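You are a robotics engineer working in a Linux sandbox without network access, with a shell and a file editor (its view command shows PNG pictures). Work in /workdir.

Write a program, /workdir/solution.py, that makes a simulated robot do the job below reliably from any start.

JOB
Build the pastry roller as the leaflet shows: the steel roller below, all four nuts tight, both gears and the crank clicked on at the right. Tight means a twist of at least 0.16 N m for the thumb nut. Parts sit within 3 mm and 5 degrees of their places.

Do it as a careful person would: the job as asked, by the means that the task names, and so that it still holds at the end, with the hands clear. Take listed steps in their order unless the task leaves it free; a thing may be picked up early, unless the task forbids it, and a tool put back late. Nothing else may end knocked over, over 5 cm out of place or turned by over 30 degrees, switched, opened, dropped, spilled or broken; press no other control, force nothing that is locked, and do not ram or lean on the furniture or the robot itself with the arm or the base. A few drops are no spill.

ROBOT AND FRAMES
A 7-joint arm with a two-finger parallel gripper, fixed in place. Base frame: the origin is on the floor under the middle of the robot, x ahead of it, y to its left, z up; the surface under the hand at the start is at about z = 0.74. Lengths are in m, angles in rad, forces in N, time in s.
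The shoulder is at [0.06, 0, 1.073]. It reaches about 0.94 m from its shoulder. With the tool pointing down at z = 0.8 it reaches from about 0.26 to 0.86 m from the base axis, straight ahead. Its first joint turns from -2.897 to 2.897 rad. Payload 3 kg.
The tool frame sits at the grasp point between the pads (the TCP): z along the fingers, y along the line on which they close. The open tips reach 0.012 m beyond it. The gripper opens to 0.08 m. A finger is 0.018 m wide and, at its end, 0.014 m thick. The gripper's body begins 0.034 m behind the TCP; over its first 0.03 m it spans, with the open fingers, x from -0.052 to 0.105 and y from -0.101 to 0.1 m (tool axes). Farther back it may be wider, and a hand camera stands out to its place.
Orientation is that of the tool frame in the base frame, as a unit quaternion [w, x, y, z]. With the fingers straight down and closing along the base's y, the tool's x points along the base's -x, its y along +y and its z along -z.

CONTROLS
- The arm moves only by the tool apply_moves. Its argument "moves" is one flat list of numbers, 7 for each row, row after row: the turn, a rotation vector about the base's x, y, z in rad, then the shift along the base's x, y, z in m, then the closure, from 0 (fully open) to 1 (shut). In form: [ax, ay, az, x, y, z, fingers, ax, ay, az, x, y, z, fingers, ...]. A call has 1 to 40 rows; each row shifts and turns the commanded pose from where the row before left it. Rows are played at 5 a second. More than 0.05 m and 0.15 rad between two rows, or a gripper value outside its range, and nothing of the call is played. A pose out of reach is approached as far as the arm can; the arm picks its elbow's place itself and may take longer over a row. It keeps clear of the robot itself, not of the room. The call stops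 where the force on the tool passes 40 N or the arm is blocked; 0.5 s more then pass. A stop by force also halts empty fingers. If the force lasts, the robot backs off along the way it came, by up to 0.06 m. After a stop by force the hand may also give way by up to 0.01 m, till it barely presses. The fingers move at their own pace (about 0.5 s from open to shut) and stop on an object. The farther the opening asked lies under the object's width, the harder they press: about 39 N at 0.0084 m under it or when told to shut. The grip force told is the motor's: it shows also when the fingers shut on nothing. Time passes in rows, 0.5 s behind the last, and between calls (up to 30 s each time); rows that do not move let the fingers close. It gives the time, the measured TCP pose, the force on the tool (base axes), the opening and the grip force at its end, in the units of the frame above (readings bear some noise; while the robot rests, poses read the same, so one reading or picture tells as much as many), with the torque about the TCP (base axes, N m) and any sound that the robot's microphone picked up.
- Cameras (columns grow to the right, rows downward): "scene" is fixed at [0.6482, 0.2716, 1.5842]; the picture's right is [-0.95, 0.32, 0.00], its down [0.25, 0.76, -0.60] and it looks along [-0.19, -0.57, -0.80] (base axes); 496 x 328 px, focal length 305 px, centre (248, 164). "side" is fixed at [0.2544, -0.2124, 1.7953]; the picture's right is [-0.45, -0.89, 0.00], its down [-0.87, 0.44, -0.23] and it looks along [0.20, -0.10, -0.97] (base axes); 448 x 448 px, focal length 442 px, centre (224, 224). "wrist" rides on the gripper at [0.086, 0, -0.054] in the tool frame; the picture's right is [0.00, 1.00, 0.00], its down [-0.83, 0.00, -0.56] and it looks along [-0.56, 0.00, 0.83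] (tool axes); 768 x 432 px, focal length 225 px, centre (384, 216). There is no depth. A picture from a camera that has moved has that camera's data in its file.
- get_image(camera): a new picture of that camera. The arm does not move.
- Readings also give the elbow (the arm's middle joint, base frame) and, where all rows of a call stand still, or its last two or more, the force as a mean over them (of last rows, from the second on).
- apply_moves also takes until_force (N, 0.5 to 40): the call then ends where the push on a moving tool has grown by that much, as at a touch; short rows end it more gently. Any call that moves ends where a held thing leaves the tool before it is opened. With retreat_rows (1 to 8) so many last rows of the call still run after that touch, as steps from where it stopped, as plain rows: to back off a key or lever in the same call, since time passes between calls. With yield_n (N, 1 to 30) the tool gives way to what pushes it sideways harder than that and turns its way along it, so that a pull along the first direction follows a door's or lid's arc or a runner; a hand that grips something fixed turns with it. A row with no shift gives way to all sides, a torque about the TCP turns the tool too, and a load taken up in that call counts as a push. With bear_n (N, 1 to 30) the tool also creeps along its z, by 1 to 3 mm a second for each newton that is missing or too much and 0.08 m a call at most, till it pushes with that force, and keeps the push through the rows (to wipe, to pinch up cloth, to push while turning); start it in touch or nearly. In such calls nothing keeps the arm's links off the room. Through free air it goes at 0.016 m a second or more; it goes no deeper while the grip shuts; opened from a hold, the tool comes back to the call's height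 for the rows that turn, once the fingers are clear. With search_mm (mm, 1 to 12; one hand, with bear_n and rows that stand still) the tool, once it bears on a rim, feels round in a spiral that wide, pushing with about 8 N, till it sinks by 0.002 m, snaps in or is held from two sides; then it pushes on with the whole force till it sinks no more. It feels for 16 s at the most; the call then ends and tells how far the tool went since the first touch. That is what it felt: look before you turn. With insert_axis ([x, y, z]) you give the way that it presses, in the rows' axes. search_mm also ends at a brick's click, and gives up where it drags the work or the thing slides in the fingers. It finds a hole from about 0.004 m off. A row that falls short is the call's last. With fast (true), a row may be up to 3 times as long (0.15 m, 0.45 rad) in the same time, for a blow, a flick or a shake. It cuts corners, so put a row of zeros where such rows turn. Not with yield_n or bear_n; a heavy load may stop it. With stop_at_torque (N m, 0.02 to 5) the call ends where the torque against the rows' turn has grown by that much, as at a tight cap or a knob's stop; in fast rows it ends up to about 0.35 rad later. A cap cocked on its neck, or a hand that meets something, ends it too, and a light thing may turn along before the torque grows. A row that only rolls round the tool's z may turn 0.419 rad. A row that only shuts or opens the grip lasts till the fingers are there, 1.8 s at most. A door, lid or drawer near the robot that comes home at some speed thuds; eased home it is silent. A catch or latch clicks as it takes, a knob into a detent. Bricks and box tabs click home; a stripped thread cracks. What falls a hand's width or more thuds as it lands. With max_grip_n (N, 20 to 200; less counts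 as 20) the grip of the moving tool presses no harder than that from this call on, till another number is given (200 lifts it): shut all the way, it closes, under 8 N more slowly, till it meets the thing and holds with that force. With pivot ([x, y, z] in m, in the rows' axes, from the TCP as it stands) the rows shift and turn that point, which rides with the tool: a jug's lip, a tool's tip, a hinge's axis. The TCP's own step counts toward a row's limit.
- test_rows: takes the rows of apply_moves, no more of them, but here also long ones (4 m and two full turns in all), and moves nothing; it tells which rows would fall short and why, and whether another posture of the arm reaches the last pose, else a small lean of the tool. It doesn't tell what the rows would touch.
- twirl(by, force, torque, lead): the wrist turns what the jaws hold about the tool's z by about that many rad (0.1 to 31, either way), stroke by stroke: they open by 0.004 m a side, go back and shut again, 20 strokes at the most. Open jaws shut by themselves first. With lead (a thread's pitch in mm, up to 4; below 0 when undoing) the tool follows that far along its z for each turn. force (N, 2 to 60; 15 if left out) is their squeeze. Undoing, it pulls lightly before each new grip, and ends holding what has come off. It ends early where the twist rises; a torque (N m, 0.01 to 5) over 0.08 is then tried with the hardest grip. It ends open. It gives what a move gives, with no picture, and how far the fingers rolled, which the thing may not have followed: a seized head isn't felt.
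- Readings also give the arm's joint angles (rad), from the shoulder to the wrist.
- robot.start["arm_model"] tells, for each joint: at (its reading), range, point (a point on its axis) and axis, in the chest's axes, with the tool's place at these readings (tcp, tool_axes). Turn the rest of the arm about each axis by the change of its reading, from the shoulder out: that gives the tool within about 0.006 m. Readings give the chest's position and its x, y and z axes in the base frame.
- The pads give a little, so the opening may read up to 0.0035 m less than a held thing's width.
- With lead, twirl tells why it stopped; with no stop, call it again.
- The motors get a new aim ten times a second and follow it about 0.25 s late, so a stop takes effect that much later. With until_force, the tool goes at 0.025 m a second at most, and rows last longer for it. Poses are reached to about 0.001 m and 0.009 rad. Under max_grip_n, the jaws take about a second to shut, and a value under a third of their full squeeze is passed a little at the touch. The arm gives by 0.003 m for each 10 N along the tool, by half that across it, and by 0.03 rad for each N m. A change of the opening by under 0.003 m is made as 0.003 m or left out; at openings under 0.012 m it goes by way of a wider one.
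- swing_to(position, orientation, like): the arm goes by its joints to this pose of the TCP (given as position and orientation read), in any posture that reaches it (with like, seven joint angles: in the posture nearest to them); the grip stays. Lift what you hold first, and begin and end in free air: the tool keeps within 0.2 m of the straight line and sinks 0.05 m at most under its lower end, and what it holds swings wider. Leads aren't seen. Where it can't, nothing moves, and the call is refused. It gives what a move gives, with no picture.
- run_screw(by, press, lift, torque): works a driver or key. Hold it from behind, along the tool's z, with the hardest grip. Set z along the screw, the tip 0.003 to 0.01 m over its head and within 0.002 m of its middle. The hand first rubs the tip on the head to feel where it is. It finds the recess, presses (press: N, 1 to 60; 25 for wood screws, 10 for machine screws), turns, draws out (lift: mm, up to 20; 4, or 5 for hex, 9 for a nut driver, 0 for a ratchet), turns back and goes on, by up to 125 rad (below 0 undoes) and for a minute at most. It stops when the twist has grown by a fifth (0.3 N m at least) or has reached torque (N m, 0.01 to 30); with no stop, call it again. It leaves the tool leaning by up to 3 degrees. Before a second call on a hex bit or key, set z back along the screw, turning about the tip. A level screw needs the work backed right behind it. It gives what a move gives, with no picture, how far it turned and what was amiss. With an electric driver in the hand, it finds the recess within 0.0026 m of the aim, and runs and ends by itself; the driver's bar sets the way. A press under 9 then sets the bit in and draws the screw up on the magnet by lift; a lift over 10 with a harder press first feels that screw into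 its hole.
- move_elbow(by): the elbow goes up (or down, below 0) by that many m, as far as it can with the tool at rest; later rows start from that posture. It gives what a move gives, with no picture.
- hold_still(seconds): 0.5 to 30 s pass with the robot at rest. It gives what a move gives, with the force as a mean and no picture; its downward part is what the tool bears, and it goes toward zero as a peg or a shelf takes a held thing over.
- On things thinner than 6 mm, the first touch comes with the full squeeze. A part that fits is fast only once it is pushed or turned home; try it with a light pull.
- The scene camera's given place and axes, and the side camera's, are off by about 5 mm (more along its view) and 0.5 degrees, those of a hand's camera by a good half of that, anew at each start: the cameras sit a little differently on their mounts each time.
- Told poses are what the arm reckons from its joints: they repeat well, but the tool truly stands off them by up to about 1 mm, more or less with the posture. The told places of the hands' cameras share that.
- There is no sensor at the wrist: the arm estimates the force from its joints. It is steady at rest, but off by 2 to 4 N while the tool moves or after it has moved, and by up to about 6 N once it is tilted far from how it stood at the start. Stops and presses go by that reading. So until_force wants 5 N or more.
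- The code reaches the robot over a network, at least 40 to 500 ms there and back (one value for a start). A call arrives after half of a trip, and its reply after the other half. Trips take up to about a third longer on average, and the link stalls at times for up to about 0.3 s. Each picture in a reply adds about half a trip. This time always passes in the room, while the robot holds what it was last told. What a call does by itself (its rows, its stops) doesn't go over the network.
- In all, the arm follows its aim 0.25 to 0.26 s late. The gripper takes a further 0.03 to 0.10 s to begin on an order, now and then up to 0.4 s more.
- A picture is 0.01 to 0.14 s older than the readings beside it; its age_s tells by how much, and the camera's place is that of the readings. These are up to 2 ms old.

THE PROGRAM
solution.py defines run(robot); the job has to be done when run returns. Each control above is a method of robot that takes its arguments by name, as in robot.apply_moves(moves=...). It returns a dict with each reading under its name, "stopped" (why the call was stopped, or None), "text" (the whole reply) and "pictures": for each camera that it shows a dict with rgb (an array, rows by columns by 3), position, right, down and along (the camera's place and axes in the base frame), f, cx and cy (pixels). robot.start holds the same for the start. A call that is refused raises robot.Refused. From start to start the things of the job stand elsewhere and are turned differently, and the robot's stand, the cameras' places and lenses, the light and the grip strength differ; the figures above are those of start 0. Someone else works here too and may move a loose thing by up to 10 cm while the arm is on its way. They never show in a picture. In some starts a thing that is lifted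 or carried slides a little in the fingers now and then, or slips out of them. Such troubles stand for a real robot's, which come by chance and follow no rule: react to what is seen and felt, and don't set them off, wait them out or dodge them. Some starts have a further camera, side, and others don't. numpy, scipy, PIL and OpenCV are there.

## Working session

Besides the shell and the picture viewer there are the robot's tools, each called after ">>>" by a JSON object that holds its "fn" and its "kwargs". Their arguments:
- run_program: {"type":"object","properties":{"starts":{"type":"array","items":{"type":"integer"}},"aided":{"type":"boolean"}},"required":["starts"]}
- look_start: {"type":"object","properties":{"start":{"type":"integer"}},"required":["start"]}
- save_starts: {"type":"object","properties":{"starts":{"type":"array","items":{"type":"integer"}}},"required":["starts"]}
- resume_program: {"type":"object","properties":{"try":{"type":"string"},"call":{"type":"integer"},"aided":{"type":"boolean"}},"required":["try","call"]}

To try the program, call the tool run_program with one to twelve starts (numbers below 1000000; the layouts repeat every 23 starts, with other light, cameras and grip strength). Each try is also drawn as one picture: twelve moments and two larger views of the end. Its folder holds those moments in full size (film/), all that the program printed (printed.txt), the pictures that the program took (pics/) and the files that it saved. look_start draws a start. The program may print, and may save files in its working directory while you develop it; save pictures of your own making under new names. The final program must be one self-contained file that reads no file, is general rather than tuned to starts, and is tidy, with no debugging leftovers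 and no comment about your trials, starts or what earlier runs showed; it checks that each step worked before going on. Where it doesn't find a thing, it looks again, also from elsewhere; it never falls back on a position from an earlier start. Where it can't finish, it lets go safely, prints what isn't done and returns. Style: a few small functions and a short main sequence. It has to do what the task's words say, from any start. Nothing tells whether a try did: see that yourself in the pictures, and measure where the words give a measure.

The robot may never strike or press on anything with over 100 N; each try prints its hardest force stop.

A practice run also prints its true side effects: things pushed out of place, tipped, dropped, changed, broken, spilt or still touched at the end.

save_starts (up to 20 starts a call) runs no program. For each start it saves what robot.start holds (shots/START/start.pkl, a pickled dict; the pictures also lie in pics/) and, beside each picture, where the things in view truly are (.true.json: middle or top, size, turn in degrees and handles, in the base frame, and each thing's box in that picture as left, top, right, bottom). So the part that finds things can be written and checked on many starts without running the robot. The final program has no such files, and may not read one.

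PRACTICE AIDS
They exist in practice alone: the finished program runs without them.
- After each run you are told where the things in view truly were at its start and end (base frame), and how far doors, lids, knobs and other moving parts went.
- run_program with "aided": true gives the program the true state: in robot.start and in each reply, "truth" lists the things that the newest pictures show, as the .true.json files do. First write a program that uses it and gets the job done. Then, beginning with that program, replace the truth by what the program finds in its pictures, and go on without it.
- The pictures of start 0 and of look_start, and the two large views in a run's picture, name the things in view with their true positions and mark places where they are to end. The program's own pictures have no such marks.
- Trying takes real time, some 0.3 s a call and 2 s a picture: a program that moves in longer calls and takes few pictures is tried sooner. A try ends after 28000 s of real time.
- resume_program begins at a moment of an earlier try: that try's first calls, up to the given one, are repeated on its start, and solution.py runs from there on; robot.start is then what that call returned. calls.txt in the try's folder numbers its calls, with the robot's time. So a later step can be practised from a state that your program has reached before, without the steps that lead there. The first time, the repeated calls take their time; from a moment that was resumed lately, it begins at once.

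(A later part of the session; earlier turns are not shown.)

```bash
cd /workdir; cat src/a_geometry.py src/b_parts.py
```

```text
"""Builds the pastry roller: finds each part by its edges, plans a grip, fits it, checks it."""
import collections
import functools
import itertools

import cv2
import numpy as np
from scipy.spatial.distance import cdist
from scipy.spatial.transform import Rotation

MM = 0.001
X, Y, Z = np.eye(3)


# ---------------------------------------------------------------- poses

def pose(rotation=np.eye(3), position=(0, 0, 0)):
    result = np.eye(4)
    result[:3, :3], result[:3, 3] = rotation, position
    return result


def shift(vector):
    return pose(position=vector)


def at(x=0, y=0, z=0):
    """A shift given in mm."""
    return shift(np.array([x, y, z]) * MM)


def turn(axis, degrees):
    return pose(Rotation.from_rotvec(np.radians(degrees) * np.asarray(axis, float)).as_matrix())


def inverse(frame):
    return pose(frame[:3, :3].T, -frame[:3, :3].T @ frame[:3, 3])


def carry(frame, points):
    return points @ frame[:3, :3].T + frame[:3, 3]


def unit(vectors):
    return vectors / np.maximum(np.linalg.norm(vectors, axis=-1, keepdims=True), 1e-12)


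def twist(start, end):
    """The turn and the shift, in the outer axes, that lead from one pose to another."""
    rotation = Rotation.from_matrix(end[:3, :3] @ start[:3, :3].T).as_rotvec()
    return np.r_[rotation, end[:3, 3] - start[:3, 3]]


def twisted(frame, step):
    return pose(Rotation.from_rotvec(step[:3]).as_matrix() @ frame[:3, :3], frame[:3, 3] + step[3:])


def apart(first, second):
    """Distance in metres and angle in degrees between two poses."""
    step = twist(first, second)
    return np.linalg.norm(step[3:]), np.degrees(np.linalg.norm(step[:3]))


# ---------------------------------------------------------------- shapes (sizes in mm)

def box(x, y, z):
    """A solid from three spans; a single number is a width about zero."""
    spans = np.array([(-s / 2, s / 2) if np.isscalar(s) else s for s in (x, y, z)]) * MM
    return spans.min(1), spans.max(1), -1


def rod(axis, span, diameter, at=(0, 0, 0)):
    spans = [span if i == axis else (at[i] - diameter / 2, at[i] + diameter / 2) for i in range(3)]
    return (*box(*spans)[:2], axis)


def line(start, end, spacing=4 * MM):
    count = int(np.clip(round(np.linalg.norm(end - start) / spacing), 2, 24))
    points = start + np.outer((np.arange(count) + 0.5) / count, end - start)
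    return np.c_[points, np.tile(unit(end - start), (count, 1))]


def ring(axis, centre, radius):
    count = 16 if radius < 7 * MM else 24 if radius < 15 * MM else 40
    angle = (np.arange(count)[:, None] + 0.5) * 2 * np.pi / count
    u, v = np.eye(3)[(axis + 1) % 3], np.eye(3)[(axis + 2) % 3]
    return np.c_[centre + radius * (np.cos(angle) * u + np.sin(angle) * v), np.cos(angle) * v - np.sin(angle) * u]


def hole(axis, centre, diameter):
    return ring(axis, np.array(centre) * MM, diameter / 2 * MM)


def solid_edges(low, high, axis):
    if axis >= 0:
        radius = (high - low)[axis - 1] / 2
        ends = [np.where(np.arange(3) == axis, end, (low + high) / 2) for end in (low, high)]
        return [ring(axis, end, radius) for end in ends]
    corners = [np.where(bits, high, low) for bits in itertools.product((0, 1), repeat=3)]
    return [line(corners[i], corners[i + d]) for d in (1, 2, 4) for i in range(8) if not i & d]


def solid_skin(low, high, axis):
    spacing = max(5 * MM, np.max(high - low) / 40)
    ticks = [np.linspace(a, b, int((b - a) / spacing) + 2 + (axis not in (-1, i))) for i, (a, b) in enumerate(zip(low, high))]
    points = np.stack(np.meshgrid(*ticks), -1).reshape(-1, 3)
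    points = points[((points == low) | (points == high)).any(1)]
    if axis >= 0:
        out = (points - (low + high) / 2) * (np.arange(3) != axis)
        points += unit(out) * np.abs(out).max(1, keepdims=True) - out
    return points


class Shape:
    """Boxes and rods along the axes of a part's own frame, with the edges that they show."""

    def __init__(self, solids, marks=(), plain=()):
        self.low, self.high, self.axis = (np.array(column) for column in zip(*solids, *plain))
        self.edges = np.vstack([edge for solid in solids for edge in solid_edges(*solid)] + list(marks))
        self.rods = [solid for solid in solids if solid[2] >= 0]
        self.solids, self.heart = [*solids, *plain], (self.low[0] + self.high[0]) / 2
        self.corners = np.vstack([np.where(bits, self.high, self.low) for bits in itertools.product((0, 1), repeat=3)])

    def skin(self):
        return np.vstack([solid_skin(*solid) for solid in self.solids])

    def spots(self):
        """Scattered points on the first solid."""
        points = solid_skin(*self.solids[0])
        return points[np.arange(150) * 7919 % len(points)]

    def lying(self, rotation):
        """The pose in which the shape, turned so, touches the floor of its frame."""
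        return shift(-carry(rotation, self.skin)[:, 2].min() * Z) @ rotation

    def gap(self, points, frame, reach=0.03):
        """The distance of the nearest point from the shape in a pose, up to a reach; below zero if it lies within."""
        local = frame[:3, :3].T @ points.T - (frame[:3, 3] @ frame[:3, :3])[:, None]
        near = (local > self.low.min(0)[:, None] - reach) & (local < self.high.max(0)[:, None] + reach)
        local, half = local.compress(near[0] & near[1] & near[2], axis=1), (self.high - self.low) / 2
        middle = local[:, None] - (self.low + half).T[..., None]
        beyond = np.abs(middle) - half.T[..., None]
        for i in np.flatnonzero(self.axis >= 0):
            axis = self.axis[i]
            beyond[axis - 1, i] = np.sqrt(middle[axis - 1, i] ** 2 + middle[axis - 2, i] ** 2) - half[i, axis - 1]
            beyond[axis - 2, i] = -1
        outside = np.maximum(beyond, 0)
        return min(np.sqrt(np.einsum('ijk,ijk->jk', outside, outside).min(initial=reach ** 2)), reach) or beyond.max(0).min()

    def hides(self, points, eye, grow=-0.2 * MM):
        """Which of the points lie in or behind the shape, as seen from the eye."""
        ray = eye - points
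        ray = np.where(np.abs(ray) < 1e-9, 1e-9, ray)[:, None]
        first = (self.low - grow - points[:, None]) / ray
        second = (self.high + grow - points[:, None]) / ray
        near = np.maximum(np.minimum(first, second).max(2), 0)
        far = np.minimum(np.maximum(first, second).min(2), 1)
        for i in np.flatnonzero(self.axis >= 0):
            across = np.arange(3) != self.axis[i]
            start, way = (points - (self.low[i] + self.high[i]) / 2)[:, across], ray[:, 0, across]
            radius = (self.high[i] - self.low[i])[across][0] / 2 + grow
            square = (way ** 2).sum(1)
            middle = -(start * way).sum(1) / square
            half = np.sqrt(np.maximum(middle ** 2 - ((start ** 2).sum(1) - radius ** 2) / square, 0))
            near[:, i], far[:, i] = np.maximum(near[:, i], middle - half), np.minimum(far[:, i], middle + half)
        return (far > near).any(1)

    def contours(self, eye):
        """Points and directions of all edges, with the outlines that the rods show to the eye."""
        edges = [self.edges]
        for low, high, axis in self.rods:
            along, radius = np.eye(3)[axis], (high - low)[axis - 1] / 2
            centre, half = (low + high) / 2, along * (high - low) / 2
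            sight = (eye - centre) * (1 - along)
            cosine = min(radius / max(np.linalg.norm(sight), 1e-9), 1)
            for sign in (1, -1):
                out = cosine * unit(sight) + sign * np.sqrt(1 - cosine ** 2) * np.cross(along, unit(sight))
                edges.append(line(centre + radius * out - half, centre + radius * out + half))
        return np.vstack(edges)

    def outline(self, eye):
        edges = self.contours(eye)
        return edges[~self.hides(edges[:, :3], eye)]


# ---------------------------------------------------------------- the parts (sizes in mm)

POSTS = [(x, y) for x in (-85, 85) for y in (-30, 30)]
POST_TOP = 173 * MM
UPRIGHT, HALF_TURN, UPSIDE_DOWN = np.eye(4), turn(Z, 180), turn(X, 180)
ALL_ROUND = range(-180, 180, 15)
Hold = collections.namedtuple('Hold', 'frame width cost')


def holds(centre, width, closing, approach, tilts=ALL_ROUND, cost=0.0):
    """Tool poses in a part's frame about one closing line, with the hand either way round."""
    ways = [(side * closing, turn(closing, tilt)[:3, :3] @ approach) for tilt in tilts for side in (1, -1)]
    return [Hold(at(*centre) @ pose(np.array([np.cross(y, z), y, z]).T), width * MM, cost) for y, z in ways]


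def pushes(face, tilts):
    """Tool poses in which the fingers, astride the shaft, touch a hub's outer face with the corners of their tips."""
    return [hold for tilt in tilts
            for hold in holds(carry(turn(Y, tilt), np.array([9, 0, 11.6])) + face * X, 5, Y, -Z, [tilt])]


def spins(axis):
    return [turn(axis, angle) for angle in ALL_ROUND if angle]


class Kind:
    """A sort of part, with its shape, its paint and its holds.

    Rests are its poses as it comes with the kit; lies are those on the bare table.
    Twins are the turns that leave it looking the same; fits are further turns in which it goes on its seat.
    A crisp part shows nearly all of its edges. From close by, a part may show only some of them truly.
    """

    def __init__(self, name, shape, paint, rests, lies=(), twins=(), fits=(), holds=(), pushes=(),
                 light=False, crisp=False, close=None):
        self.name, self.shape, self.close, self.paint = name, shape, close or shape, paint
        self.holds, self.pushes, self.light, self.crisp = holds, pushes, light, crisp
        self.twins, self.fits = np.array([UPRIGHT, *twins]), np.array([UPRIGHT, *fits])
        self.rests, self.lies = rests, [shape.lying(rotation) for rotation in lies]
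        self.postures = rests + [lie for lie in self.lies if not any(np.allclose(lie, rest, atol=MM) for rest in rests)]

    def alike(self, first, second):
        """Whether the part looks the same when turned as in either pose."""
        return np.abs((first @ self.twins - second)[:, :3, :3]).max((1, 2)).min() < 0.01

    def leans(self):
        """Poses in which the part may lean on something, spread evenly between its lies."""
        frames = list(self.lies)
        for pitch, roll in itertools.product(range(-90, 91, 10), range(0, 360, 10)):
            rotation = turn(X, pitch) @ turn(Y, roll)
            if ((rotation @ self.twins)[:, 2, :3] @ np.array(frames)[:, 2, :3].T).max() < 0.945:
                frames.append(self.shape.lying(rotation))
        return frames[len(self.lies):]

    def spares(self):
        """Holds across any solid that fits between the fingers, for when the part lies awkwardly."""
        found = []
        for low, high, axis in self.shape.solids[:2 if len(self.twins) < 9 else 1]:
            size, middle = (high - low) / MM, (high + low) / 2 / MM
            ends = [side * max(size.max() / 2 - 12, 0) * np.eye(3)[size.argmax()] for side in (0, -1, 1)]
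            rolls = (0, 45) if axis >= 0 and len(self.twins) < 9 else (0,)
            for closing, end, roll in itertools.product(np.flatnonzero(size < 56), ends[:1 + 2 * (size.max() > 42)], rolls):
                place = at(*(middle + end)) @ turn(np.eye(3)[axis], roll)
                found += [hold._replace(frame=place @ hold.frame @ at(z=-back)) for back in (3, 9)
                          for hold in holds((0, 0, 0), size[closing], np.eye(3)[closing], np.eye(3)[closing - 1],
                                            cost=6 + back / 6 + np.abs(end).max() / 30)]
        return found


def block(name, height, paint, grooves):
    top = height / 2
    marks = [hole(2, (0, y, z), 9.2) for y in (-30, 30) for z in (-top, top)]
    for side in grooves:
        marks += [line(np.array([-8, y, side * top]) * MM, np.array([8, y, side * top]) * MM, 1.6 * MM)
                  for y in (-6.3, 6.3)]
        arcs = np.vstack([hole(0, (x, 0, side * top), 12.6) for x in (-8, 8)])
        marks.append(arcs[np.abs(arcs[:, 2]) < top * MM])
    shape = Shape([box(16, 84, height)], marks)
    for side in grooves:
        points, along_y = shape.edges[:, :3] / MM, np.abs(shape.edges[:, 4]) > 0.999
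        shape.edges = shape.edges[~(along_y & (np.abs(points[:, 1]) < 6.3) & (side * points[:, 2] > top - 0.1))]
    grips = [hold for y in (0, 15, 33) for z in (top - 5, 5 - top) for hold in holds((0, y, z), 16, X, -Z, cost=y / 30)]
    grips += [hold for y in (15, 33) for x in (-8, 8) for hold in holds((x, y, 0), height, Z, -X, cost=1.5)]
    flips = [UPSIDE_DOWN, turn(Y, 180)] if len(grooves) == 2 else []
    lies = [UPRIGHT, turn(Y, 90), turn(X, 90)] + [UPSIDE_DOWN] * (not flips)
    return Kind(name, shape, paint, [at(z=top)], lies, twins=[HALF_TURN] + flips, holds=grips,
                pushes=holds((0, 0, top + 11.6), -10, X, -Z, [0]), light=True, crisp=True)


def roller(name, reach, paint):
    shape = Shape([rod(0, 120, 40), rod(0, (60, 76), 18), rod(0, (-76, -60), 18), rod(0, (76, 94), 12),
                   rod(0, (-96, -76), 12), rod(0, (94, reach), 10)])
    grips = [hold for x in (0, -15, 15) for hold in holds((x, 0, 0), 40, Y, -Z, range(-30, 31, 15), abs(x) / 15)]
    return Kind(name, shape, paint, [at(z=28)], [UPRIGHT], twins=spins(X), holds=grips)


def gear(name, paint):
    shape = Shape([rod(0, 12, 42.5), rod(0, (6, 14), 22)], [hole(0, (x, 0, 0), 10.4) for x in (-6, 14)])
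    close = Shape(shape.solids[1:], [hole(0, (x, 0, 0), 10.4) for x in (-6, 14)] * 3, shape.solids[:1])
    grips = holds((9.5, 0, 3), 41, Y, -Z, range(20, 76, 5)) + holds((12, 0, 5), 41, Y, -Z, range(35, 61, 5), 0.2)
    grips += holds((5, 0, 5), 41, Y, -Z, (10, 15, 20), 0.3) + holds((0, 0, 5), 41, Y, -Z, (-15, 0), 1)
    grips += holds((-3, 0, 6), 41, Y, -Z, range(-60, -29, 5), 1)
    return Kind(name, shape, paint, [at(z=28)], [UPRIGHT, turn(Y, -90), turn(Y, 90)], twins=spins(X), holds=grips,
                pushes=pushes(14, range(10, 61, 5)), close=close)


def feed_table():
    shape = Shape([box(116, 54, (32, 36)), box(40, 8, (-52, 32)), box((-58, -54.5), 54, (36, 52)),
                   box((54.5, 58), 54, (36, 52))])
    grips = holds((0, 0, 39), 54, Y, -Z, range(-45, 46, 15))
    grips += [hold for y in (-18, 0, 18) for z in (50, 53)
              for hold in holds((56.2, y, z), 3.5, X, -Z, range(-90, 91, 15), z / 30)]
    grips += [hold for z in (-30, 0) for hold in holds((0, 0, z), 40, X, Z, range(-120, 121, 15), 2)]
    tipped = turn(X, 74.7)
    return Kind('feed table', shape, 'steel', [at(z=52), at(z=62), shape.lying(tipped)], [tipped, UPSIDE_DOWN],
                [HALF_TURN], holds=grips, pushes=holds((0, 0, 47.6), -10, Y, -Z, [0]))


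def cross_bar():
    shape = Shape([box(196, 20, 8)], [hole(2, (x, 0, z), 9.3) for x in (-85, 85) for z in (-4, 4)])
    grips = [hold for x in (0, -20, 20) for z in (5, 10)
             for hold in holds((x, 0, z), 20, Y, -Z, range(-45, 46, 15), abs(x) / 20 + z / 10)]
    return Kind('cross bar', shape, 'red', [at(z=16)], [UPRIGHT], twins=[HALF_TURN, UPSIDE_DOWN, turn(Y, 180)],
                holds=grips, pushes=holds((0, 0, 15.6), -10, Y, -Z, [0]), crisp=True)


def thumb_nut():
    shape = Shape([rod(2, (-3.5, 8.5), 27.6), rod(2, (-8.5, -3.5), 18)], [hole(2, (0, 0, z), 8.6) for z in (-8.5, 8.5)])
    grips = holds((0, 0, 5.5), 28, Y, -Z, (0,)) + holds((0, 0, 9), 28, Y, -Z, (10, 20, 30), 3)
    grips += holds((4, 0, 9), 28, Y, -Z, range(30, 61, 5), 3) + holds((4, 0, -8), 28, Y, Z, range(-55, -29, 5), 3)
    return Kind('thumb nut', shape, 'black', [at(z=8.5)], [UPRIGHT, turn(Y, 90), UPSIDE_DOWN], twins=spins(Z),
                holds=grips, crisp=True)


def crank():
    shape = Shape([rod(0, (21, 64), 22, (0, 0, -60)), rod(0, (0, 23), 22), box((15, 20), 13, (-66, -11))],
                  [hole(0, (0, 0, 0), 10)])
    sides = [turn(X, 90), turn(X, -90)]
    grips = [hold._replace(frame=at(z=-60) @ turn(X, spin) @ hold.frame) for spin in range(0, 360, 45)
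             for up in (4, 7) for hold in holds((39, 0, up), 22, Y, -Z, range(-45, 46, 15), up / 6)]
    grips += [hold for side in (1, -1) for x, z, width in ((11.5, 0, 23), (17.5, -30, 5))
              for hold in holds((x, 7 * side, z), width, X, -side * Y, range(-45, 46, 15), 3)]
    return Kind('crank', shape, 'wood', [shape.lying(side) for side in sides], sides, fits=spins(X), holds=grips,
                pushes=pushes(23, range(10, 61, 5)))


BASE = Kind('base', Shape(
    [box(216, (-72, 66), (0, 14)), box(52.6, (-63.3, -42.7), (14, 52.5))]
    + [box((x - 9.3, x + 9.3), 87, (14, 62)) for x in (-85, 85)]
    + [rod(2, (62, 172.5), 8, (x, y, 0)) for x, y in POSTS],
    solid_edges(*box(41, (-57.5, -48.5), (45, 52.5))) + [hole(2, (x, y, 173.4), 6.2) for x, y in POSTS]),
    'teal', [UPRIGHT])
LEAFLET = Kind('leaflet', Shape([box(420, (0, 2), (0, 300))]), 'cream', [at(z=4) @ turn(X, -30)])
HOLDER = Kind('holder', Shape([box(80, 70, (0, 9)), box(53, 21, (9, 34.5))], solid_edges(*box(41, 9, (25, 34.5)))),
              'wood', [UPRIGHT], [UPRIGHT], twins=[HALF_TURN])
BOTTOM, DOUBLE = block('bottom bearing', 22, 'yellow', [1]), block('double bearing', 41.6, 'white', [1, -1])
COVER = block('bearing cover', 24, 'black', [-1])
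STEEL, WOODEN = roller('steel roller', 137, 'steel'), roller('wooden roller', 113, 'brown')
YELLOW, BLUE = gear('yellow gear', 'yellow'), gear('blue gear', 'blue')
FEED, BAR, NUT, CRANK = feed_table(), cross_bar(), thumb_nut(), crank()

# The low wooden stands on which some parts come.
RACK, CRADLE, TRESTLE = (Kind('stand', Shape([box(x, y, (0, 6))]), 'wood', [UPRIGHT])
                         for x, y in ((144, 76), (54, 64), (130, 56)))
STANDS = {STEEL: RACK, WOODEN: RACK, YELLOW: CRADLE, BLUE: CRADLE, BAR: TRESTLE}

# A seat: the part's place on the base, the way in, how far before its place the part meets its guide,
# how far before its place it may be let go to slide the rest, how far short it may stop, and the push in N.
Seat = collections.namedtuple('Seat', 'kind frame way entry slide leeway push', defaults=(0, 2.5 * MM, 12))
PITCH, CLICKING = 1.25, (BLUE, YELLOW, CRANK)


def on_posts(kind, x, y, z):
    top, bottom = z * MM + kind.shape.high[:, 2].max(), z * MM + kind.shape.low[:, 2].min()
    return Seat(kind, at(x, y, z), -Z, POST_TOP - bottom, max(POST_TOP - top - 4 * MM, 0))


SEATS = [*(on_posts(BOTTOM, x, 0, 73) for x in (-85, 85)),
         Seat(STEEL, at(z=84), -Z, 10 * MM, 0),
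         Seat(FEED, at(0, -53, 66), -Z, 38.5 * MM, 22 * MM),
         *(on_posts(DOUBLE, x, 0, 104.7) for x in (-85, 85)),
         Seat(WOODEN, at(z=125.3), -Z, 10 * MM, 0),
         *(on_posts(COVER, x, 0, 137.3) for x in (-85, 85)),
         *(on_posts(BAR, 0, y, 153.5) for y in (30, -30)),
         *(on_posts(NUT, x, y, 166)._replace(leeway=11.5 * MM, push=10) for x, y in POSTS),
         Seat(YELLOW, at(100, 0, 84), -X, 43 * MM, 27 * MM),
         Seat(BLUE, at(100, 0, 125.3), -X, 19 * MM),
         Seat(CRANK, at(114, 0, 84), -X, 23 * MM)]
KIT = collections.Counter([seat.kind for seat in SEATS] + [HOLDER])


def with_part(assembly, seat):
    """The base as it looks with one more part in its place."""
    offset, part = seat.frame[:3, 3], seat.kind.shape
    shape = Shape(assembly.shape.solids + [(low + offset, high + offset, axis) for low, high, axis in part.solids])
    shape.edges = np.vstack([assembly.shape.edges, part.edges + np.r_[offset, 0, 0, 0]])
    return Kind(assembly.name, shape, assembly.paint, assembly.rests)
```

```bash
cd /workdir; cat src/c_vision.py src/c_vision2.py src/d_arm.py
```

```text
# ---------------------------------------------------------------- seeing

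MOUNT = at(86.2, 0, -55.5) @ turn(Y, -34.2) @ turn(Z, 90)
ON_TABLE = (0.2, 0.2, 20, 20, 20, 0.5)
ANYWHERE = (10, 10, 10, 10, 10, 10)
IN_HAND = (2, 8, 2, 6, 1, 5)
STEADY = (0.4, 0.7, 0.4, 0.7, 0.3, 0.5)
MOUNTING = (0.5, 0.5, 0.5, 4, 4, 4)

# A paint: the ranges of its hue in degrees, of its saturation, and of its brightness beside that of the table.
PAINTS = {'red': ((-20, 14), (0.3, 1), (0.3, 9)), 'brown': ((5, 33), (0.15, 0.85), (0.15, 1.1)),
          'wood': ((18, 44), (0.2, 0.85), (0.3, 9)), 'yellow': ((35, 62), (0.3, 1), (0.25, 9)),
          'teal': ((145, 195), (0.18, 1), (0.2, 9)), 'blue': ((200, 260), (0.15, 1), (0.15, 9)),
          'black': ((-30, 330), (0, 0.25), (0, 0.58)), 'white': ((-30, 330), (0, 0.2), (0.42, 9)),
          'steel': ((-30, 330), (0, 0.2), (0.35, 9)), 'cream': ((-30, 330), (0, 0.25), (0.6, 9))}


class Thing:
    """One part, where it is believed to be, the seat that it fills, and the tool poses that failed on it."""

    def __init__(self, kind, frame):
        self.kind, self.frame, self.seat, self.misses = kind, frame, None, []
        self.fresh = self.fast = False

    @property
    def skin(self):
        return carry(self.frame, self.kind.shape.skin)

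    def gap(self, points):
        return self.kind.shape.gap(points, self.frame)

    @property
    def heart(self):
        return carry(self.frame, self.kind.shape.heart)

    def hides(self, points, eye, grow=-0.2 * MM):
        local = inverse(self.frame)
        return self.kind.shape.hides(carry(local, points), carry(local, eye), grow)


def fingers(width):
    half = width / 2 / MM
    return [box(x, (side * (half + inner), side * (half + outer)), z) for side in (1, -1)
            for x, inner, outer, z in ((18, 0, 14, (-8, 11.6)), (20, 2, 21, (-20, -8)), (22, 3, 28, (-35, -20)))]


class View:
    """A picture of the hand's camera. The lens is the camera's true pose in the frame of the told one."""

    def __init__(self, picture, width, lens):
        axes = np.array([picture['right'], picture['down'], picture['along']]).T
        self.told = pose(Rotation.from_matrix(axes).as_matrix(), picture['position'])
        self.tool, self.camera = self.told @ inverse(MOUNT), self.told @ lens
        self.focal, self.centre = picture['f'], np.array([picture['cx'], picture['cy']]) - 0.5
        self.image = cv2.GaussianBlur(np.asarray(picture['rgb'], np.float32), (0, 0), 0.6)
        self.size = np.array(self.image.shape[1::-1])
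        self.hand = width and Shape([box(42, 206, (-100, -35)), *fingers(width)])

    def edge_distance(self):
        """For each of eight directions, how far each pixel lies from an edge that runs about that way."""
        right, down = (cv2.Sobel(self.image, cv2.CV_32F, *order) for order in ((1, 0), (0, 1)))
        doubled = np.arctan2((2 * right * down).sum(2), (right ** 2 - down ** 2).sum(2))
        edges = cv2.Canny(self.image.astype(np.uint8), 20, 40, L2gradient=True) > 0
        masks = [edges & (np.cos(doubled - way * np.pi / 4) > 0.75) for way in range(8)]
        return np.array([cv2.distanceTransform(np.uint8(~mask), cv2.DIST_L2, 3) for mask in masks])

    def colours(self):
        """Hue, saturation and brightness, with the grey of the table taken as white."""
        samples = self.image[::4, ::4].reshape(-1, 3)
        greys = samples[(samples.min(1) > 0.85 * samples.max(1)) & (samples.min(1) > 90)]
        grey = np.percentile(greys, 60, axis=0) if len(greys) else 160
        colours = cv2.cvtColor(np.float32((self.image + 1) / grey), cv2.COLOR_RGB2HSV)
        colours[..., 0] = (colours[..., 0] + 30) % 360 - 30
        return colours

    def painted(self, points, paint):
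        """Which of the points show in a paint's colour."""
        (low, high), (columns, rows) = np.transpose(PAINTS[paint]), self.pixels(points)
        return ((self.colours[rows, columns] >= low) & (self.colours[rows, columns] <= high)).all(-1)

    def project(self, points):
        local = carry(inverse(self.camera), points)
        return local[..., :2] / np.maximum(local[..., 2:], 1e-3) * self.focal + self.centre

    def pixels(self, points):
        return np.moveaxis(np.clip(self.project(points) + 0.5, 0, self.size - 1).astype(int), -1, 0)

    def sees(self, points, others=()):
        """Which points lie in the picture, with neither the hand nor other things before them."""
        pixels = self.project(points)
        seen = ((pixels > 4) & (pixels < self.size - 5)).all(1)
        if self.hand:
            seen[seen] = ~self.hand.hides(carry(inverse(self.tool), points[seen]), MOUNT[:3, 3], 2.5 * MM)
        for other in others:
            seen[seen] = ~other.hides(points[seen], self.camera[:3, 3])
        return seen

    def outline(self, thing, others=()):
        """The thing's visible edges, as points and directions in its own frame."""
        eye = carry(inverse(thing.frame), self.camera[:3, 3])
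        edges = (thing.kind.close if np.linalg.norm(eye) < 0.115 else thing.kind.shape).outline(eye)
        return edges[self.sees(carry(thing.frame, edges[:, :3]), others)]

    def normals(self, frame, edges):
        pixels = self.project(carry(frame, edges[:, :3]))
        along = unit(self.project(carry(frame, edges[:, :3] + 1e-4 * edges[:, 3:])) - pixels)
        return pixels, along[:, ::-1] * (1, -1)

    def offsets(self, pixels, normals, reach):
        """How far along each normal the picture has an edge, and how far that edge can be trusted."""
        steps = np.arange(-reach - 1, reach + 1.01, 0.5)
        grid, along = pixels[:, None] + steps[:, None] * normals[:, None], normals[:, None, ::-1] * (1, -1)
        profile = sum(cv2.remap(self.image, (grid + side * along).astype(np.float32), None, cv2.INTER_CUBIC)
                      for side in (-1, 0, 1)) / 3
        slope = np.linalg.norm(profile[:, 2:] - profile[:, :-2], axis=2)
        peak = (slope[:, 1:-1] >= slope[:, :-2]) & (slope[:, 1:-1] > slope[:, 2:])
        merit = peak * np.sqrt(slope[:, 1:-1]) * np.exp(-(steps[2:-2] / reach) ** 2)
        best = merit.argmax(1)
        before, here, after = (slope[np.arange(len(best)), best + i] for i in range(3))
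        offsets = steps[best + 2] + 0.25 * (before - after) / np.minimum(before - 2 * here + after, -1e-6)
        return np.clip(offsets, -reach, reach), np.clip((here - 3) / 10, 0, 1) * (merit.max(1) > 0)

    def equations(self, frame, edges, reach):
        """How the edges move in the picture with a twist of the thing and of the lens, and how far they should."""
        pixels, normals = self.normals(frame, edges)
        points = carry(frame, edges[:, :3])
        local = carry(inverse(self.camera), points)
        slope = np.c_[normals, -(normals * local[:, :2]).sum(1) / local[:, 2]] * self.focal / local[:, 2:]
        outer = slope @ self.camera[:3, :3].T
        return np.c_[np.cross(points - frame[:3, 3], outer), outer, -np.cross(local, slope), -slope,
                     np.transpose(self.offsets(pixels, normals, reach))]


def fit(thing, views, slack, others=(), reaches=(8, 6, 4, 3, 2, 1.5, 1.5), axes=np.eye(3), lens_slack=(0,) * 6):
    """Moves the thing, and the lens if it has slack, till its edges lie on those in the pictures.

    A slack holds the likely errors: three turns in degrees and three shifts in mm, along the given axes.
    Tells the share of the edges that were matched.
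    """
    units = np.tile(np.repeat([np.radians(1), MM], 3), 2) * np.r_[slack, lens_slack]
    basis = np.eye(12)
    basis[:3, :3] = basis[3:6, 3:6] = axes
    basis, total, share = basis * units, np.zeros(12), 0.0
    for count, reach in enumerate(reaches):
        if count % 3 == 0:
            outlines = [(view, view.outline(thing, others)) for view in views]
        rows = [view.equations(thing.frame, edges, reach) for view, edges in outlines if len(edges)]
        if sum(map(len, rows)) < 12:
            return 0.0
        rows, step = np.vstack(rows), np.zeros(12)
        slopes, offsets, trust = rows[:, :12] @ basis, rows[:, 12], rows[:, 13]
        for _ in range(5):
            weights = trust / (1 + ((offsets - slopes @ step) / (0.25 * reach)) ** 2) / reach
            step = np.linalg.solve((slopes.T * weights) @ slopes + np.eye(12), (slopes.T * weights) @ offsets - total)
        total, change = total + step, basis @ step
        thing.frame, share = twisted(thing.frame, change[:6]), np.mean(trust * (np.abs(offsets - slopes @ step) < 0.8))
        for view in views:
            view.camera = view.camera @ twisted(np.eye(4), change[6:])
    return share


# ---------------------------------------------------------------- finding things

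DOUBTFUL, FAIR, SURE = 0.33, 0.48, 0.62


@functools.lru_cache(4000)
def rough_outline(shape, eye):
    edges = shape.outline(np.array(eye))
    return edges[::len(edges) // 60 + 1]


def disc(radius, spacing):
    ticks = np.arange(-(radius // spacing), radius // spacing + 1) * spacing
    spots = np.stack(np.meshgrid(ticks, ticks, [0]), -1).reshape(-1, 3)
    return spots[np.linalg.norm(spots, axis=1) <= radius]


def likeness(view, shape, frame, shifts, blur):
    """For each shift of a pose, how near the shape's edges come to edges of the picture that run the same way."""
    eye = carry(inverse(frame), view.camera[:3, 3])
    edges = rough_outline(shape, tuple(np.round(eye / 0.06) * 0.06 + MM))
    normals = view.normals(frame, edges)[1]
    ways = np.round(np.arctan2(normals[:, 1], normals[:, 0]) * 8 / np.pi).astype(int) % 8
    columns, rows = view.pixels(carry(frame, edges[:, :3]) + shifts[:, None])
    reach = max(1.5 * blur * view.focal / np.linalg.norm(eye), 2)
    return np.maximum(1 - view.edge_distance[ways, rows, columns] / reach, 0).mean(1)


def scan(view, shape, frame, spots, headings, blur):
    """The best poses from turning a shape about its heart and putting that over the spots, as (likeness, pose)."""
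    middle, found = spots.mean(0), []
    centred = shift(-carry(frame, shape.heart) * (1, 1, 0)) @ frame
    for heading in headings:
        turned = shift(middle) @ turn(Z, heading) @ centred
        scores = likeness(view, shape, turned, spots - middle, blur)
        found += [(scores[i], shift(spots[i] - middle) @ turned) for i in np.argsort(-scores)[:3]]
    return found


def guesses(view, kind, rest, middle, radius, others):
    """Poses near a place, at its height, in which a resting part would look much like what the picture shows."""
    shape, rest = kind.shape, shift(middle * Z) @ rest
    blur = max(3 * MM, 0.07 * np.linalg.norm(shape.corners - shape.heart, axis=1).max())
    hearts = middle * (1, 1, 0) + disc(radius, 1.3 * blur) + carry(rest, shape.heart) * Z
    hearts = hearts[view.painted(hearts[:, None] + blur * np.array([X, -X, Y, -Y]), kind.paint).any(1)]
    spots = hearts[view.sees(hearts, others)] * (1, 1, 0)
    period = min([angle for angle in (15, 180) if kind.alike(turn(Z, angle) @ rest, rest)] + [360])
    cells = np.round(spots / 0.12) @ (1, 1000, 0)
    rough = [guess for cell in np.unique(cells)
             for guess in scan(view, shape, rest, spots[cells == cell], range(0, period, 10), blur)]
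    fine = []
    for _, frame in strongest(rough, shape, 4, 2 * blur):
        spots = carry(frame, shape.heart) * (1, 1, 0) + disc(1.5 * blur, 0.3 * blur)
        for way in range(0, period, 180):
            fine.append(max(scan(view, shape, frame, spots, way + np.arange(-6, 7, 2), 0.4 * blur), key=score))
    return fine


def score(entry):
    return entry[0]


def strongest(scored, shape, count, spacing):
    """The best of the scored poses, no two of them nearly the same."""
    kept, corners = [], []
    for entry in sorted(scored, key=score, reverse=True):
        here = carry(entry[1], np.array([shape.heart, shape.corners[0]]))
        if len(kept) < count and all(np.abs(here - there).max() > spacing for there in corners):
            kept.append(entry)
            corners.append(here)
    return kept


def paint_share(thing, views, others):
    """How much of what shows of the thing's main solid has its paint."""
    points = carry(thing.frame, thing.kind.shape.spots)
    inward = 0.1 * thing.heart + 0.9 * points
    marks = [view.painted(inward[view.sees(points, [thing, *others])], thing.kind.paint) for view in views]
    return np.concatenate(marks + [[0]]).mean()


def best_views(views, thing, others, count):
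    """The views that see a thing from nearest by and most from above."""
    corners = carry(thing.frame, thing.kind.shape.corners[::len(thing.kind.shape.solids)])
    seeing = [view for view in views if view.sees(0.7 * corners + 0.3 * thing.heart, others).sum() > 2]
    sights = [view.camera[:3, 3] - thing.heart for view in seeing]
    return [seeing[i] for i in np.argsort([sight @ sight / max(sight[2], MM) for sight in sights])[:count]]


def settle(thing, views, others, slack=ON_TABLE):
    """Fits a thing to the pictures that show it best; tells how well its edges and its paint agree with them."""
    views = best_views(views, thing, others, 3)
    share = fit(thing, views, slack, others, (10, 8, 6) * (slack is ANYWHERE) + (5, 4, 3, 2, 1.5, 1.5))
    return share * min(1, 1.5 * paint_share(thing, views, others))


def evidence(thing, views, others):
    """By how much the thing's edges that the pictures show outweigh those that they lack."""
    outlines = [(view, view.outline(thing, others)) for view in views]
    matches = [view.offsets(*view.normals(thing.frame, edges), 2) for view, edges in outlines if len(edges)]
    return sum((trust * (np.abs(offsets) < 1.2) - 0.4).sum() for offsets, trust in matches)


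def turn_about(thing, views, others, margin=6):
    """Turns a thing end for end where the pictures clearly show it so; tells whether it did."""
    heart = shift(thing.kind.shape.heart)
    turned = [Thing(thing.kind, thing.frame @ heart @ turn(axis, 180) @ inverse(heart))
              for axis in (X, Y, Z) if not thing.kind.alike(UPRIGHT, turn(axis, 180))]
    weight, best = max(((evidence(other, views, others), other) for other in turned), key=score, default=(0, None))
    clearly = weight > max(evidence(thing, views, others), 0) + margin * len(views)
    if clearly:
        thing.frame = best.frame
    return clearly


def rate(thing, views, others, slack=ON_TABLE):
    """Fits a thing that may or may not be there, and gives the merit of the belief in it."""
    merit = settle(thing, views, others, slack)
    if merit > DOUBTFUL and thing.kind.holds and turn_about(thing, best_views(views, thing, others, 3), others, 0.5):
        merit = settle(thing, views, others, slack)
    return merit - 0.04 * (slack is ANYWHERE) - 0.15 * thing.kind.crisp


def candidates(kind, rests, places, views, others, askew=False):
    """Things of a kind that the views may show at the places (view, middle, radius), as (merit, thing), best first."""
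    scored = [guess for view, middle, radius in places for rest in rests
              for guess in guesses(view, kind, rest, middle, radius, others)]
    trials = [(Thing(kind, frame), slack) for _, frame in strongest(scored, kind.shape, 10 + 2 * len(rests), 3 * MM)
              for slack in [ON_TABLE] + [ANYWHERE] * askew]
    return sorted([(rate(thing, views, others, slack), thing) for thing, slack in trials], key=score, reverse=True)


def refit(thing, view, slack, others, nudges, axes=np.eye(3)):
    """Fits a thing to one picture, from nudged poses too unless it matches well at once; tells how well."""
    best, start = 0.0, thing.frame
    for nudge in [np.zeros(6), *nudges]:
        trial = Thing(thing.kind, twisted(start, np.r_[axes @ np.radians(nudge[:3]), axes @ nudge[3:] * MM]))
        share = fit(trial, [view], slack, others, (12, 8, 6, 4, 3, 2, 1.5, 1.5), axes)
        if share > best + 0.04:
            best, thing.frame = share, trial.frame
        if best > 0.75:
            break
    return best


def either_way(*steps):
    return [sign * np.array(step) for step in steps for sign in (1, -1)]


# ---------------------------------------------------------------- the arm

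OPEN = 0.08


class Trouble(Exception):
    """A step did not go as planned."""


class Hopeless(Trouble):
    """A step cannot be done by trying it again."""


class Blocked(Trouble):
    """A move cannot be made, and the arm has not moved."""


class Kinematics:
    """Where the joints put the tool and the links, and which joint angles reach a pose."""

    def __init__(self, start):
        model = start['arm_model']
        chest = pose(np.array(start['chest axes']).T, start['chest position'])
        self.zero, self.limits = np.array(model['at']), np.array(model['range'])
        self.points = carry(chest, np.array(model['point']))
        self.axes = unit(np.array(model['axis']) @ chest[:3, :3].T)
        self.tool = chest @ pose(Rotation.from_matrix(np.array(model['tool_axes']).T).as_matrix(), model['tcp'])
        self.shoulder = self.points[1]

    def forward(self, joints):
        """The tool's pose, and a point on each joint's axis with the axis."""
        spins = Rotation.from_rotvec(self.axes * (joints - self.zero)[:, None]).as_matrix()
        moved, points, axes = np.eye(4), [], []
        for spin, point, axis in zip(spins, self.points, self.axes):
            points.append(carry(moved, point))
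            axes.append(moved[:3, :3] @ axis)
            moved = moved @ pose(spin, point - spin @ point)
        return moved @ self.tool, np.array(points), np.array(axes)

    def solve(self, goal, joints, elbow=None):
        """Joint angles near the given ones that reach the goal clear of their limits, or None."""
        low, high = self.limits[:, 0] + 0.12, self.limits[:, 1] - 0.12
        low[3] = 0.62
        for count in range(40):
            tool, points, axes = self.forward(joints)
            error = twist(tool, goal)
            if (count > 2 or elbow is None) and np.abs(error).max() < 5e-4:
                return joints
            jacobian = np.c_[axes, np.cross(axes, tool[:3, 3] - points)].T
            solver = jacobian.T @ np.linalg.inv(jacobian @ jacobian.T + 1e-4 * np.eye(6))
            ease = (0.5 * (elbow - joints[2]) if count < 8 and elbow is not None else 0) * np.eye(7)[2]
            step = solver @ (error - jacobian @ ease) + ease
            joints = np.clip(joints + step * min(1, 0.6 / np.abs(step).max()), low, high)
        return None

    def within_reach(self, goals):
        """A quick test of poses by the distance of the wrist from the shoulder."""
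        offset = goals[..., :3, 3] - 0.207 * goals[..., :3, 2] - self.shoulder
        along = (offset * goals[..., :3, 2]).sum(-1)
        return np.hypot(np.sqrt(np.abs((offset ** 2).sum(-1) - along ** 2)) - 0.088, along) < 0.717

    def posture(self, goal, elbow=0):
        """The joint angles for a pose with the elbow up, and swung aside by an angle, or None."""
        offset = goal[:3, 3] - 0.2 * goal[:3, 2] - self.shoulder
        if not self.within_reach(goal):
            return None
        joints = np.array([np.arctan2(offset[1], offset[0]) - 0.8 * elbow, 0.4, elbow, 1.8, 0, 1.0, 0])
        rolls = np.linspace(*self.limits[6], 9)[1:-1]
        seeds = sorted((np.r_[joints[:6], roll] for roll in rolls), key=lambda q: apart(self.forward(q)[0], goal)[1])
        return self.solve(goal, seeds[0], elbow)


class Arm:
    """Moves the tool through poses, and keeps the newest readings."""

    def __init__(self, robot):
        self.robot, self.model, self.opening, self.snaps = robot, Kinematics(robot.start), OPEN, 0
        self.read(robot.start)
        self.aim = self.tool

    def read(self, reply):
        self.reply, self.width = reply, reply['width']
        self.tool = pose(Rotation.from_quat(np.roll(reply['orientation'], -1)).as_matrix(), reply['position'])
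        self.joints = np.array(reply['joint angles'])
        self.snaps += any(word in str(reply.get('heard')) for word in ('snap', 'click'))
        return reply['stopped'] or ('the arm touched something' if 'leant on' in reply['text'] else None)

    def call(self, control, **arguments):
        try:
            return self.read(getattr(self.robot, control)(**arguments))
        except self.robot.Refused as refusal:
            raise Blocked(f'{control} was refused: {refusal}') from refusal

    def act(self, control, **arguments):
        """Runs a control after which the commanded pose is the one reached; tells why it stopped, or None."""
        stopped = self.call(control, **arguments)
        self.aim = self.tool
        return stopped

    def move(self, *goals, pace=0.04, rest=0, **options):
        """Goes straight from goal to goal; tells why it was stopped, or None."""
        rows, closure = [], 1 - self.opening / OPEN
        for goal in goals:
            step = twist(self.aim, goal)
            count = int(max(np.linalg.norm(step[:3]) / 0.14, np.linalg.norm(step[3:]) / pace)) + 1
            rows += [[*(step / count), closure]] * count
            self.aim = goal
        rows += [[0] * 6 + [closure]] * rest
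        for first in range(0, len(rows), 40):
            stopped = self.call('apply_moves', moves=np.ravel(rows[first:first + 40]).tolist(), **options)
            if stopped or 'bear_n' in options:
                self.aim = self.tool
                return stopped
        if apart(self.aim, self.tool)[0] > 12 * MM:
            self.aim = self.tool
            return 'fell short'
        return None

    def swing(self, end):
        """Goes straight from the present joint angles to others; tells why it was stopped, or None."""
        for joints in np.linspace(self.joints, end, int(np.abs(end - self.joints)[:4].max() / 0.9) + 2)[1:]:
            goal = self.model.forward(joints)[0]
            try:
                stopped = self.act('swing_to', position=goal[:3, 3].tolist(), like=joints.tolist(),
                                   orientation=np.roll(Rotation.from_matrix(goal[:3, :3]).as_quat(), 1).tolist())
            except Blocked:
                stopped = self.move(*(self.model.forward(step)[0] for step in np.linspace(self.joints, joints, 12)[1:]))
            if stopped:
                return stopped
        return None

    def steer(self, goal, **options):
        """Goes to a pose near by, allowing for how far the tool stood off its aim."""
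        lag = self.aim[:3, 3] - self.tool[:3, 3]
        return self.move(shift(lag * (np.linalg.norm(lag) < 3.5 * MM)) @ goal, **options)

    def jaws(self, *openings):
        """Takes the fingers through the openings, one to a row."""
        openings = np.clip([*openings, openings[-1]], 0, OPEN)
        self.opening = openings[-1]
        if self.call('apply_moves', moves=np.c_[np.zeros((len(openings), 6)), 1 - openings / OPEN].ravel().tolist()):
            self.aim = self.tool
```

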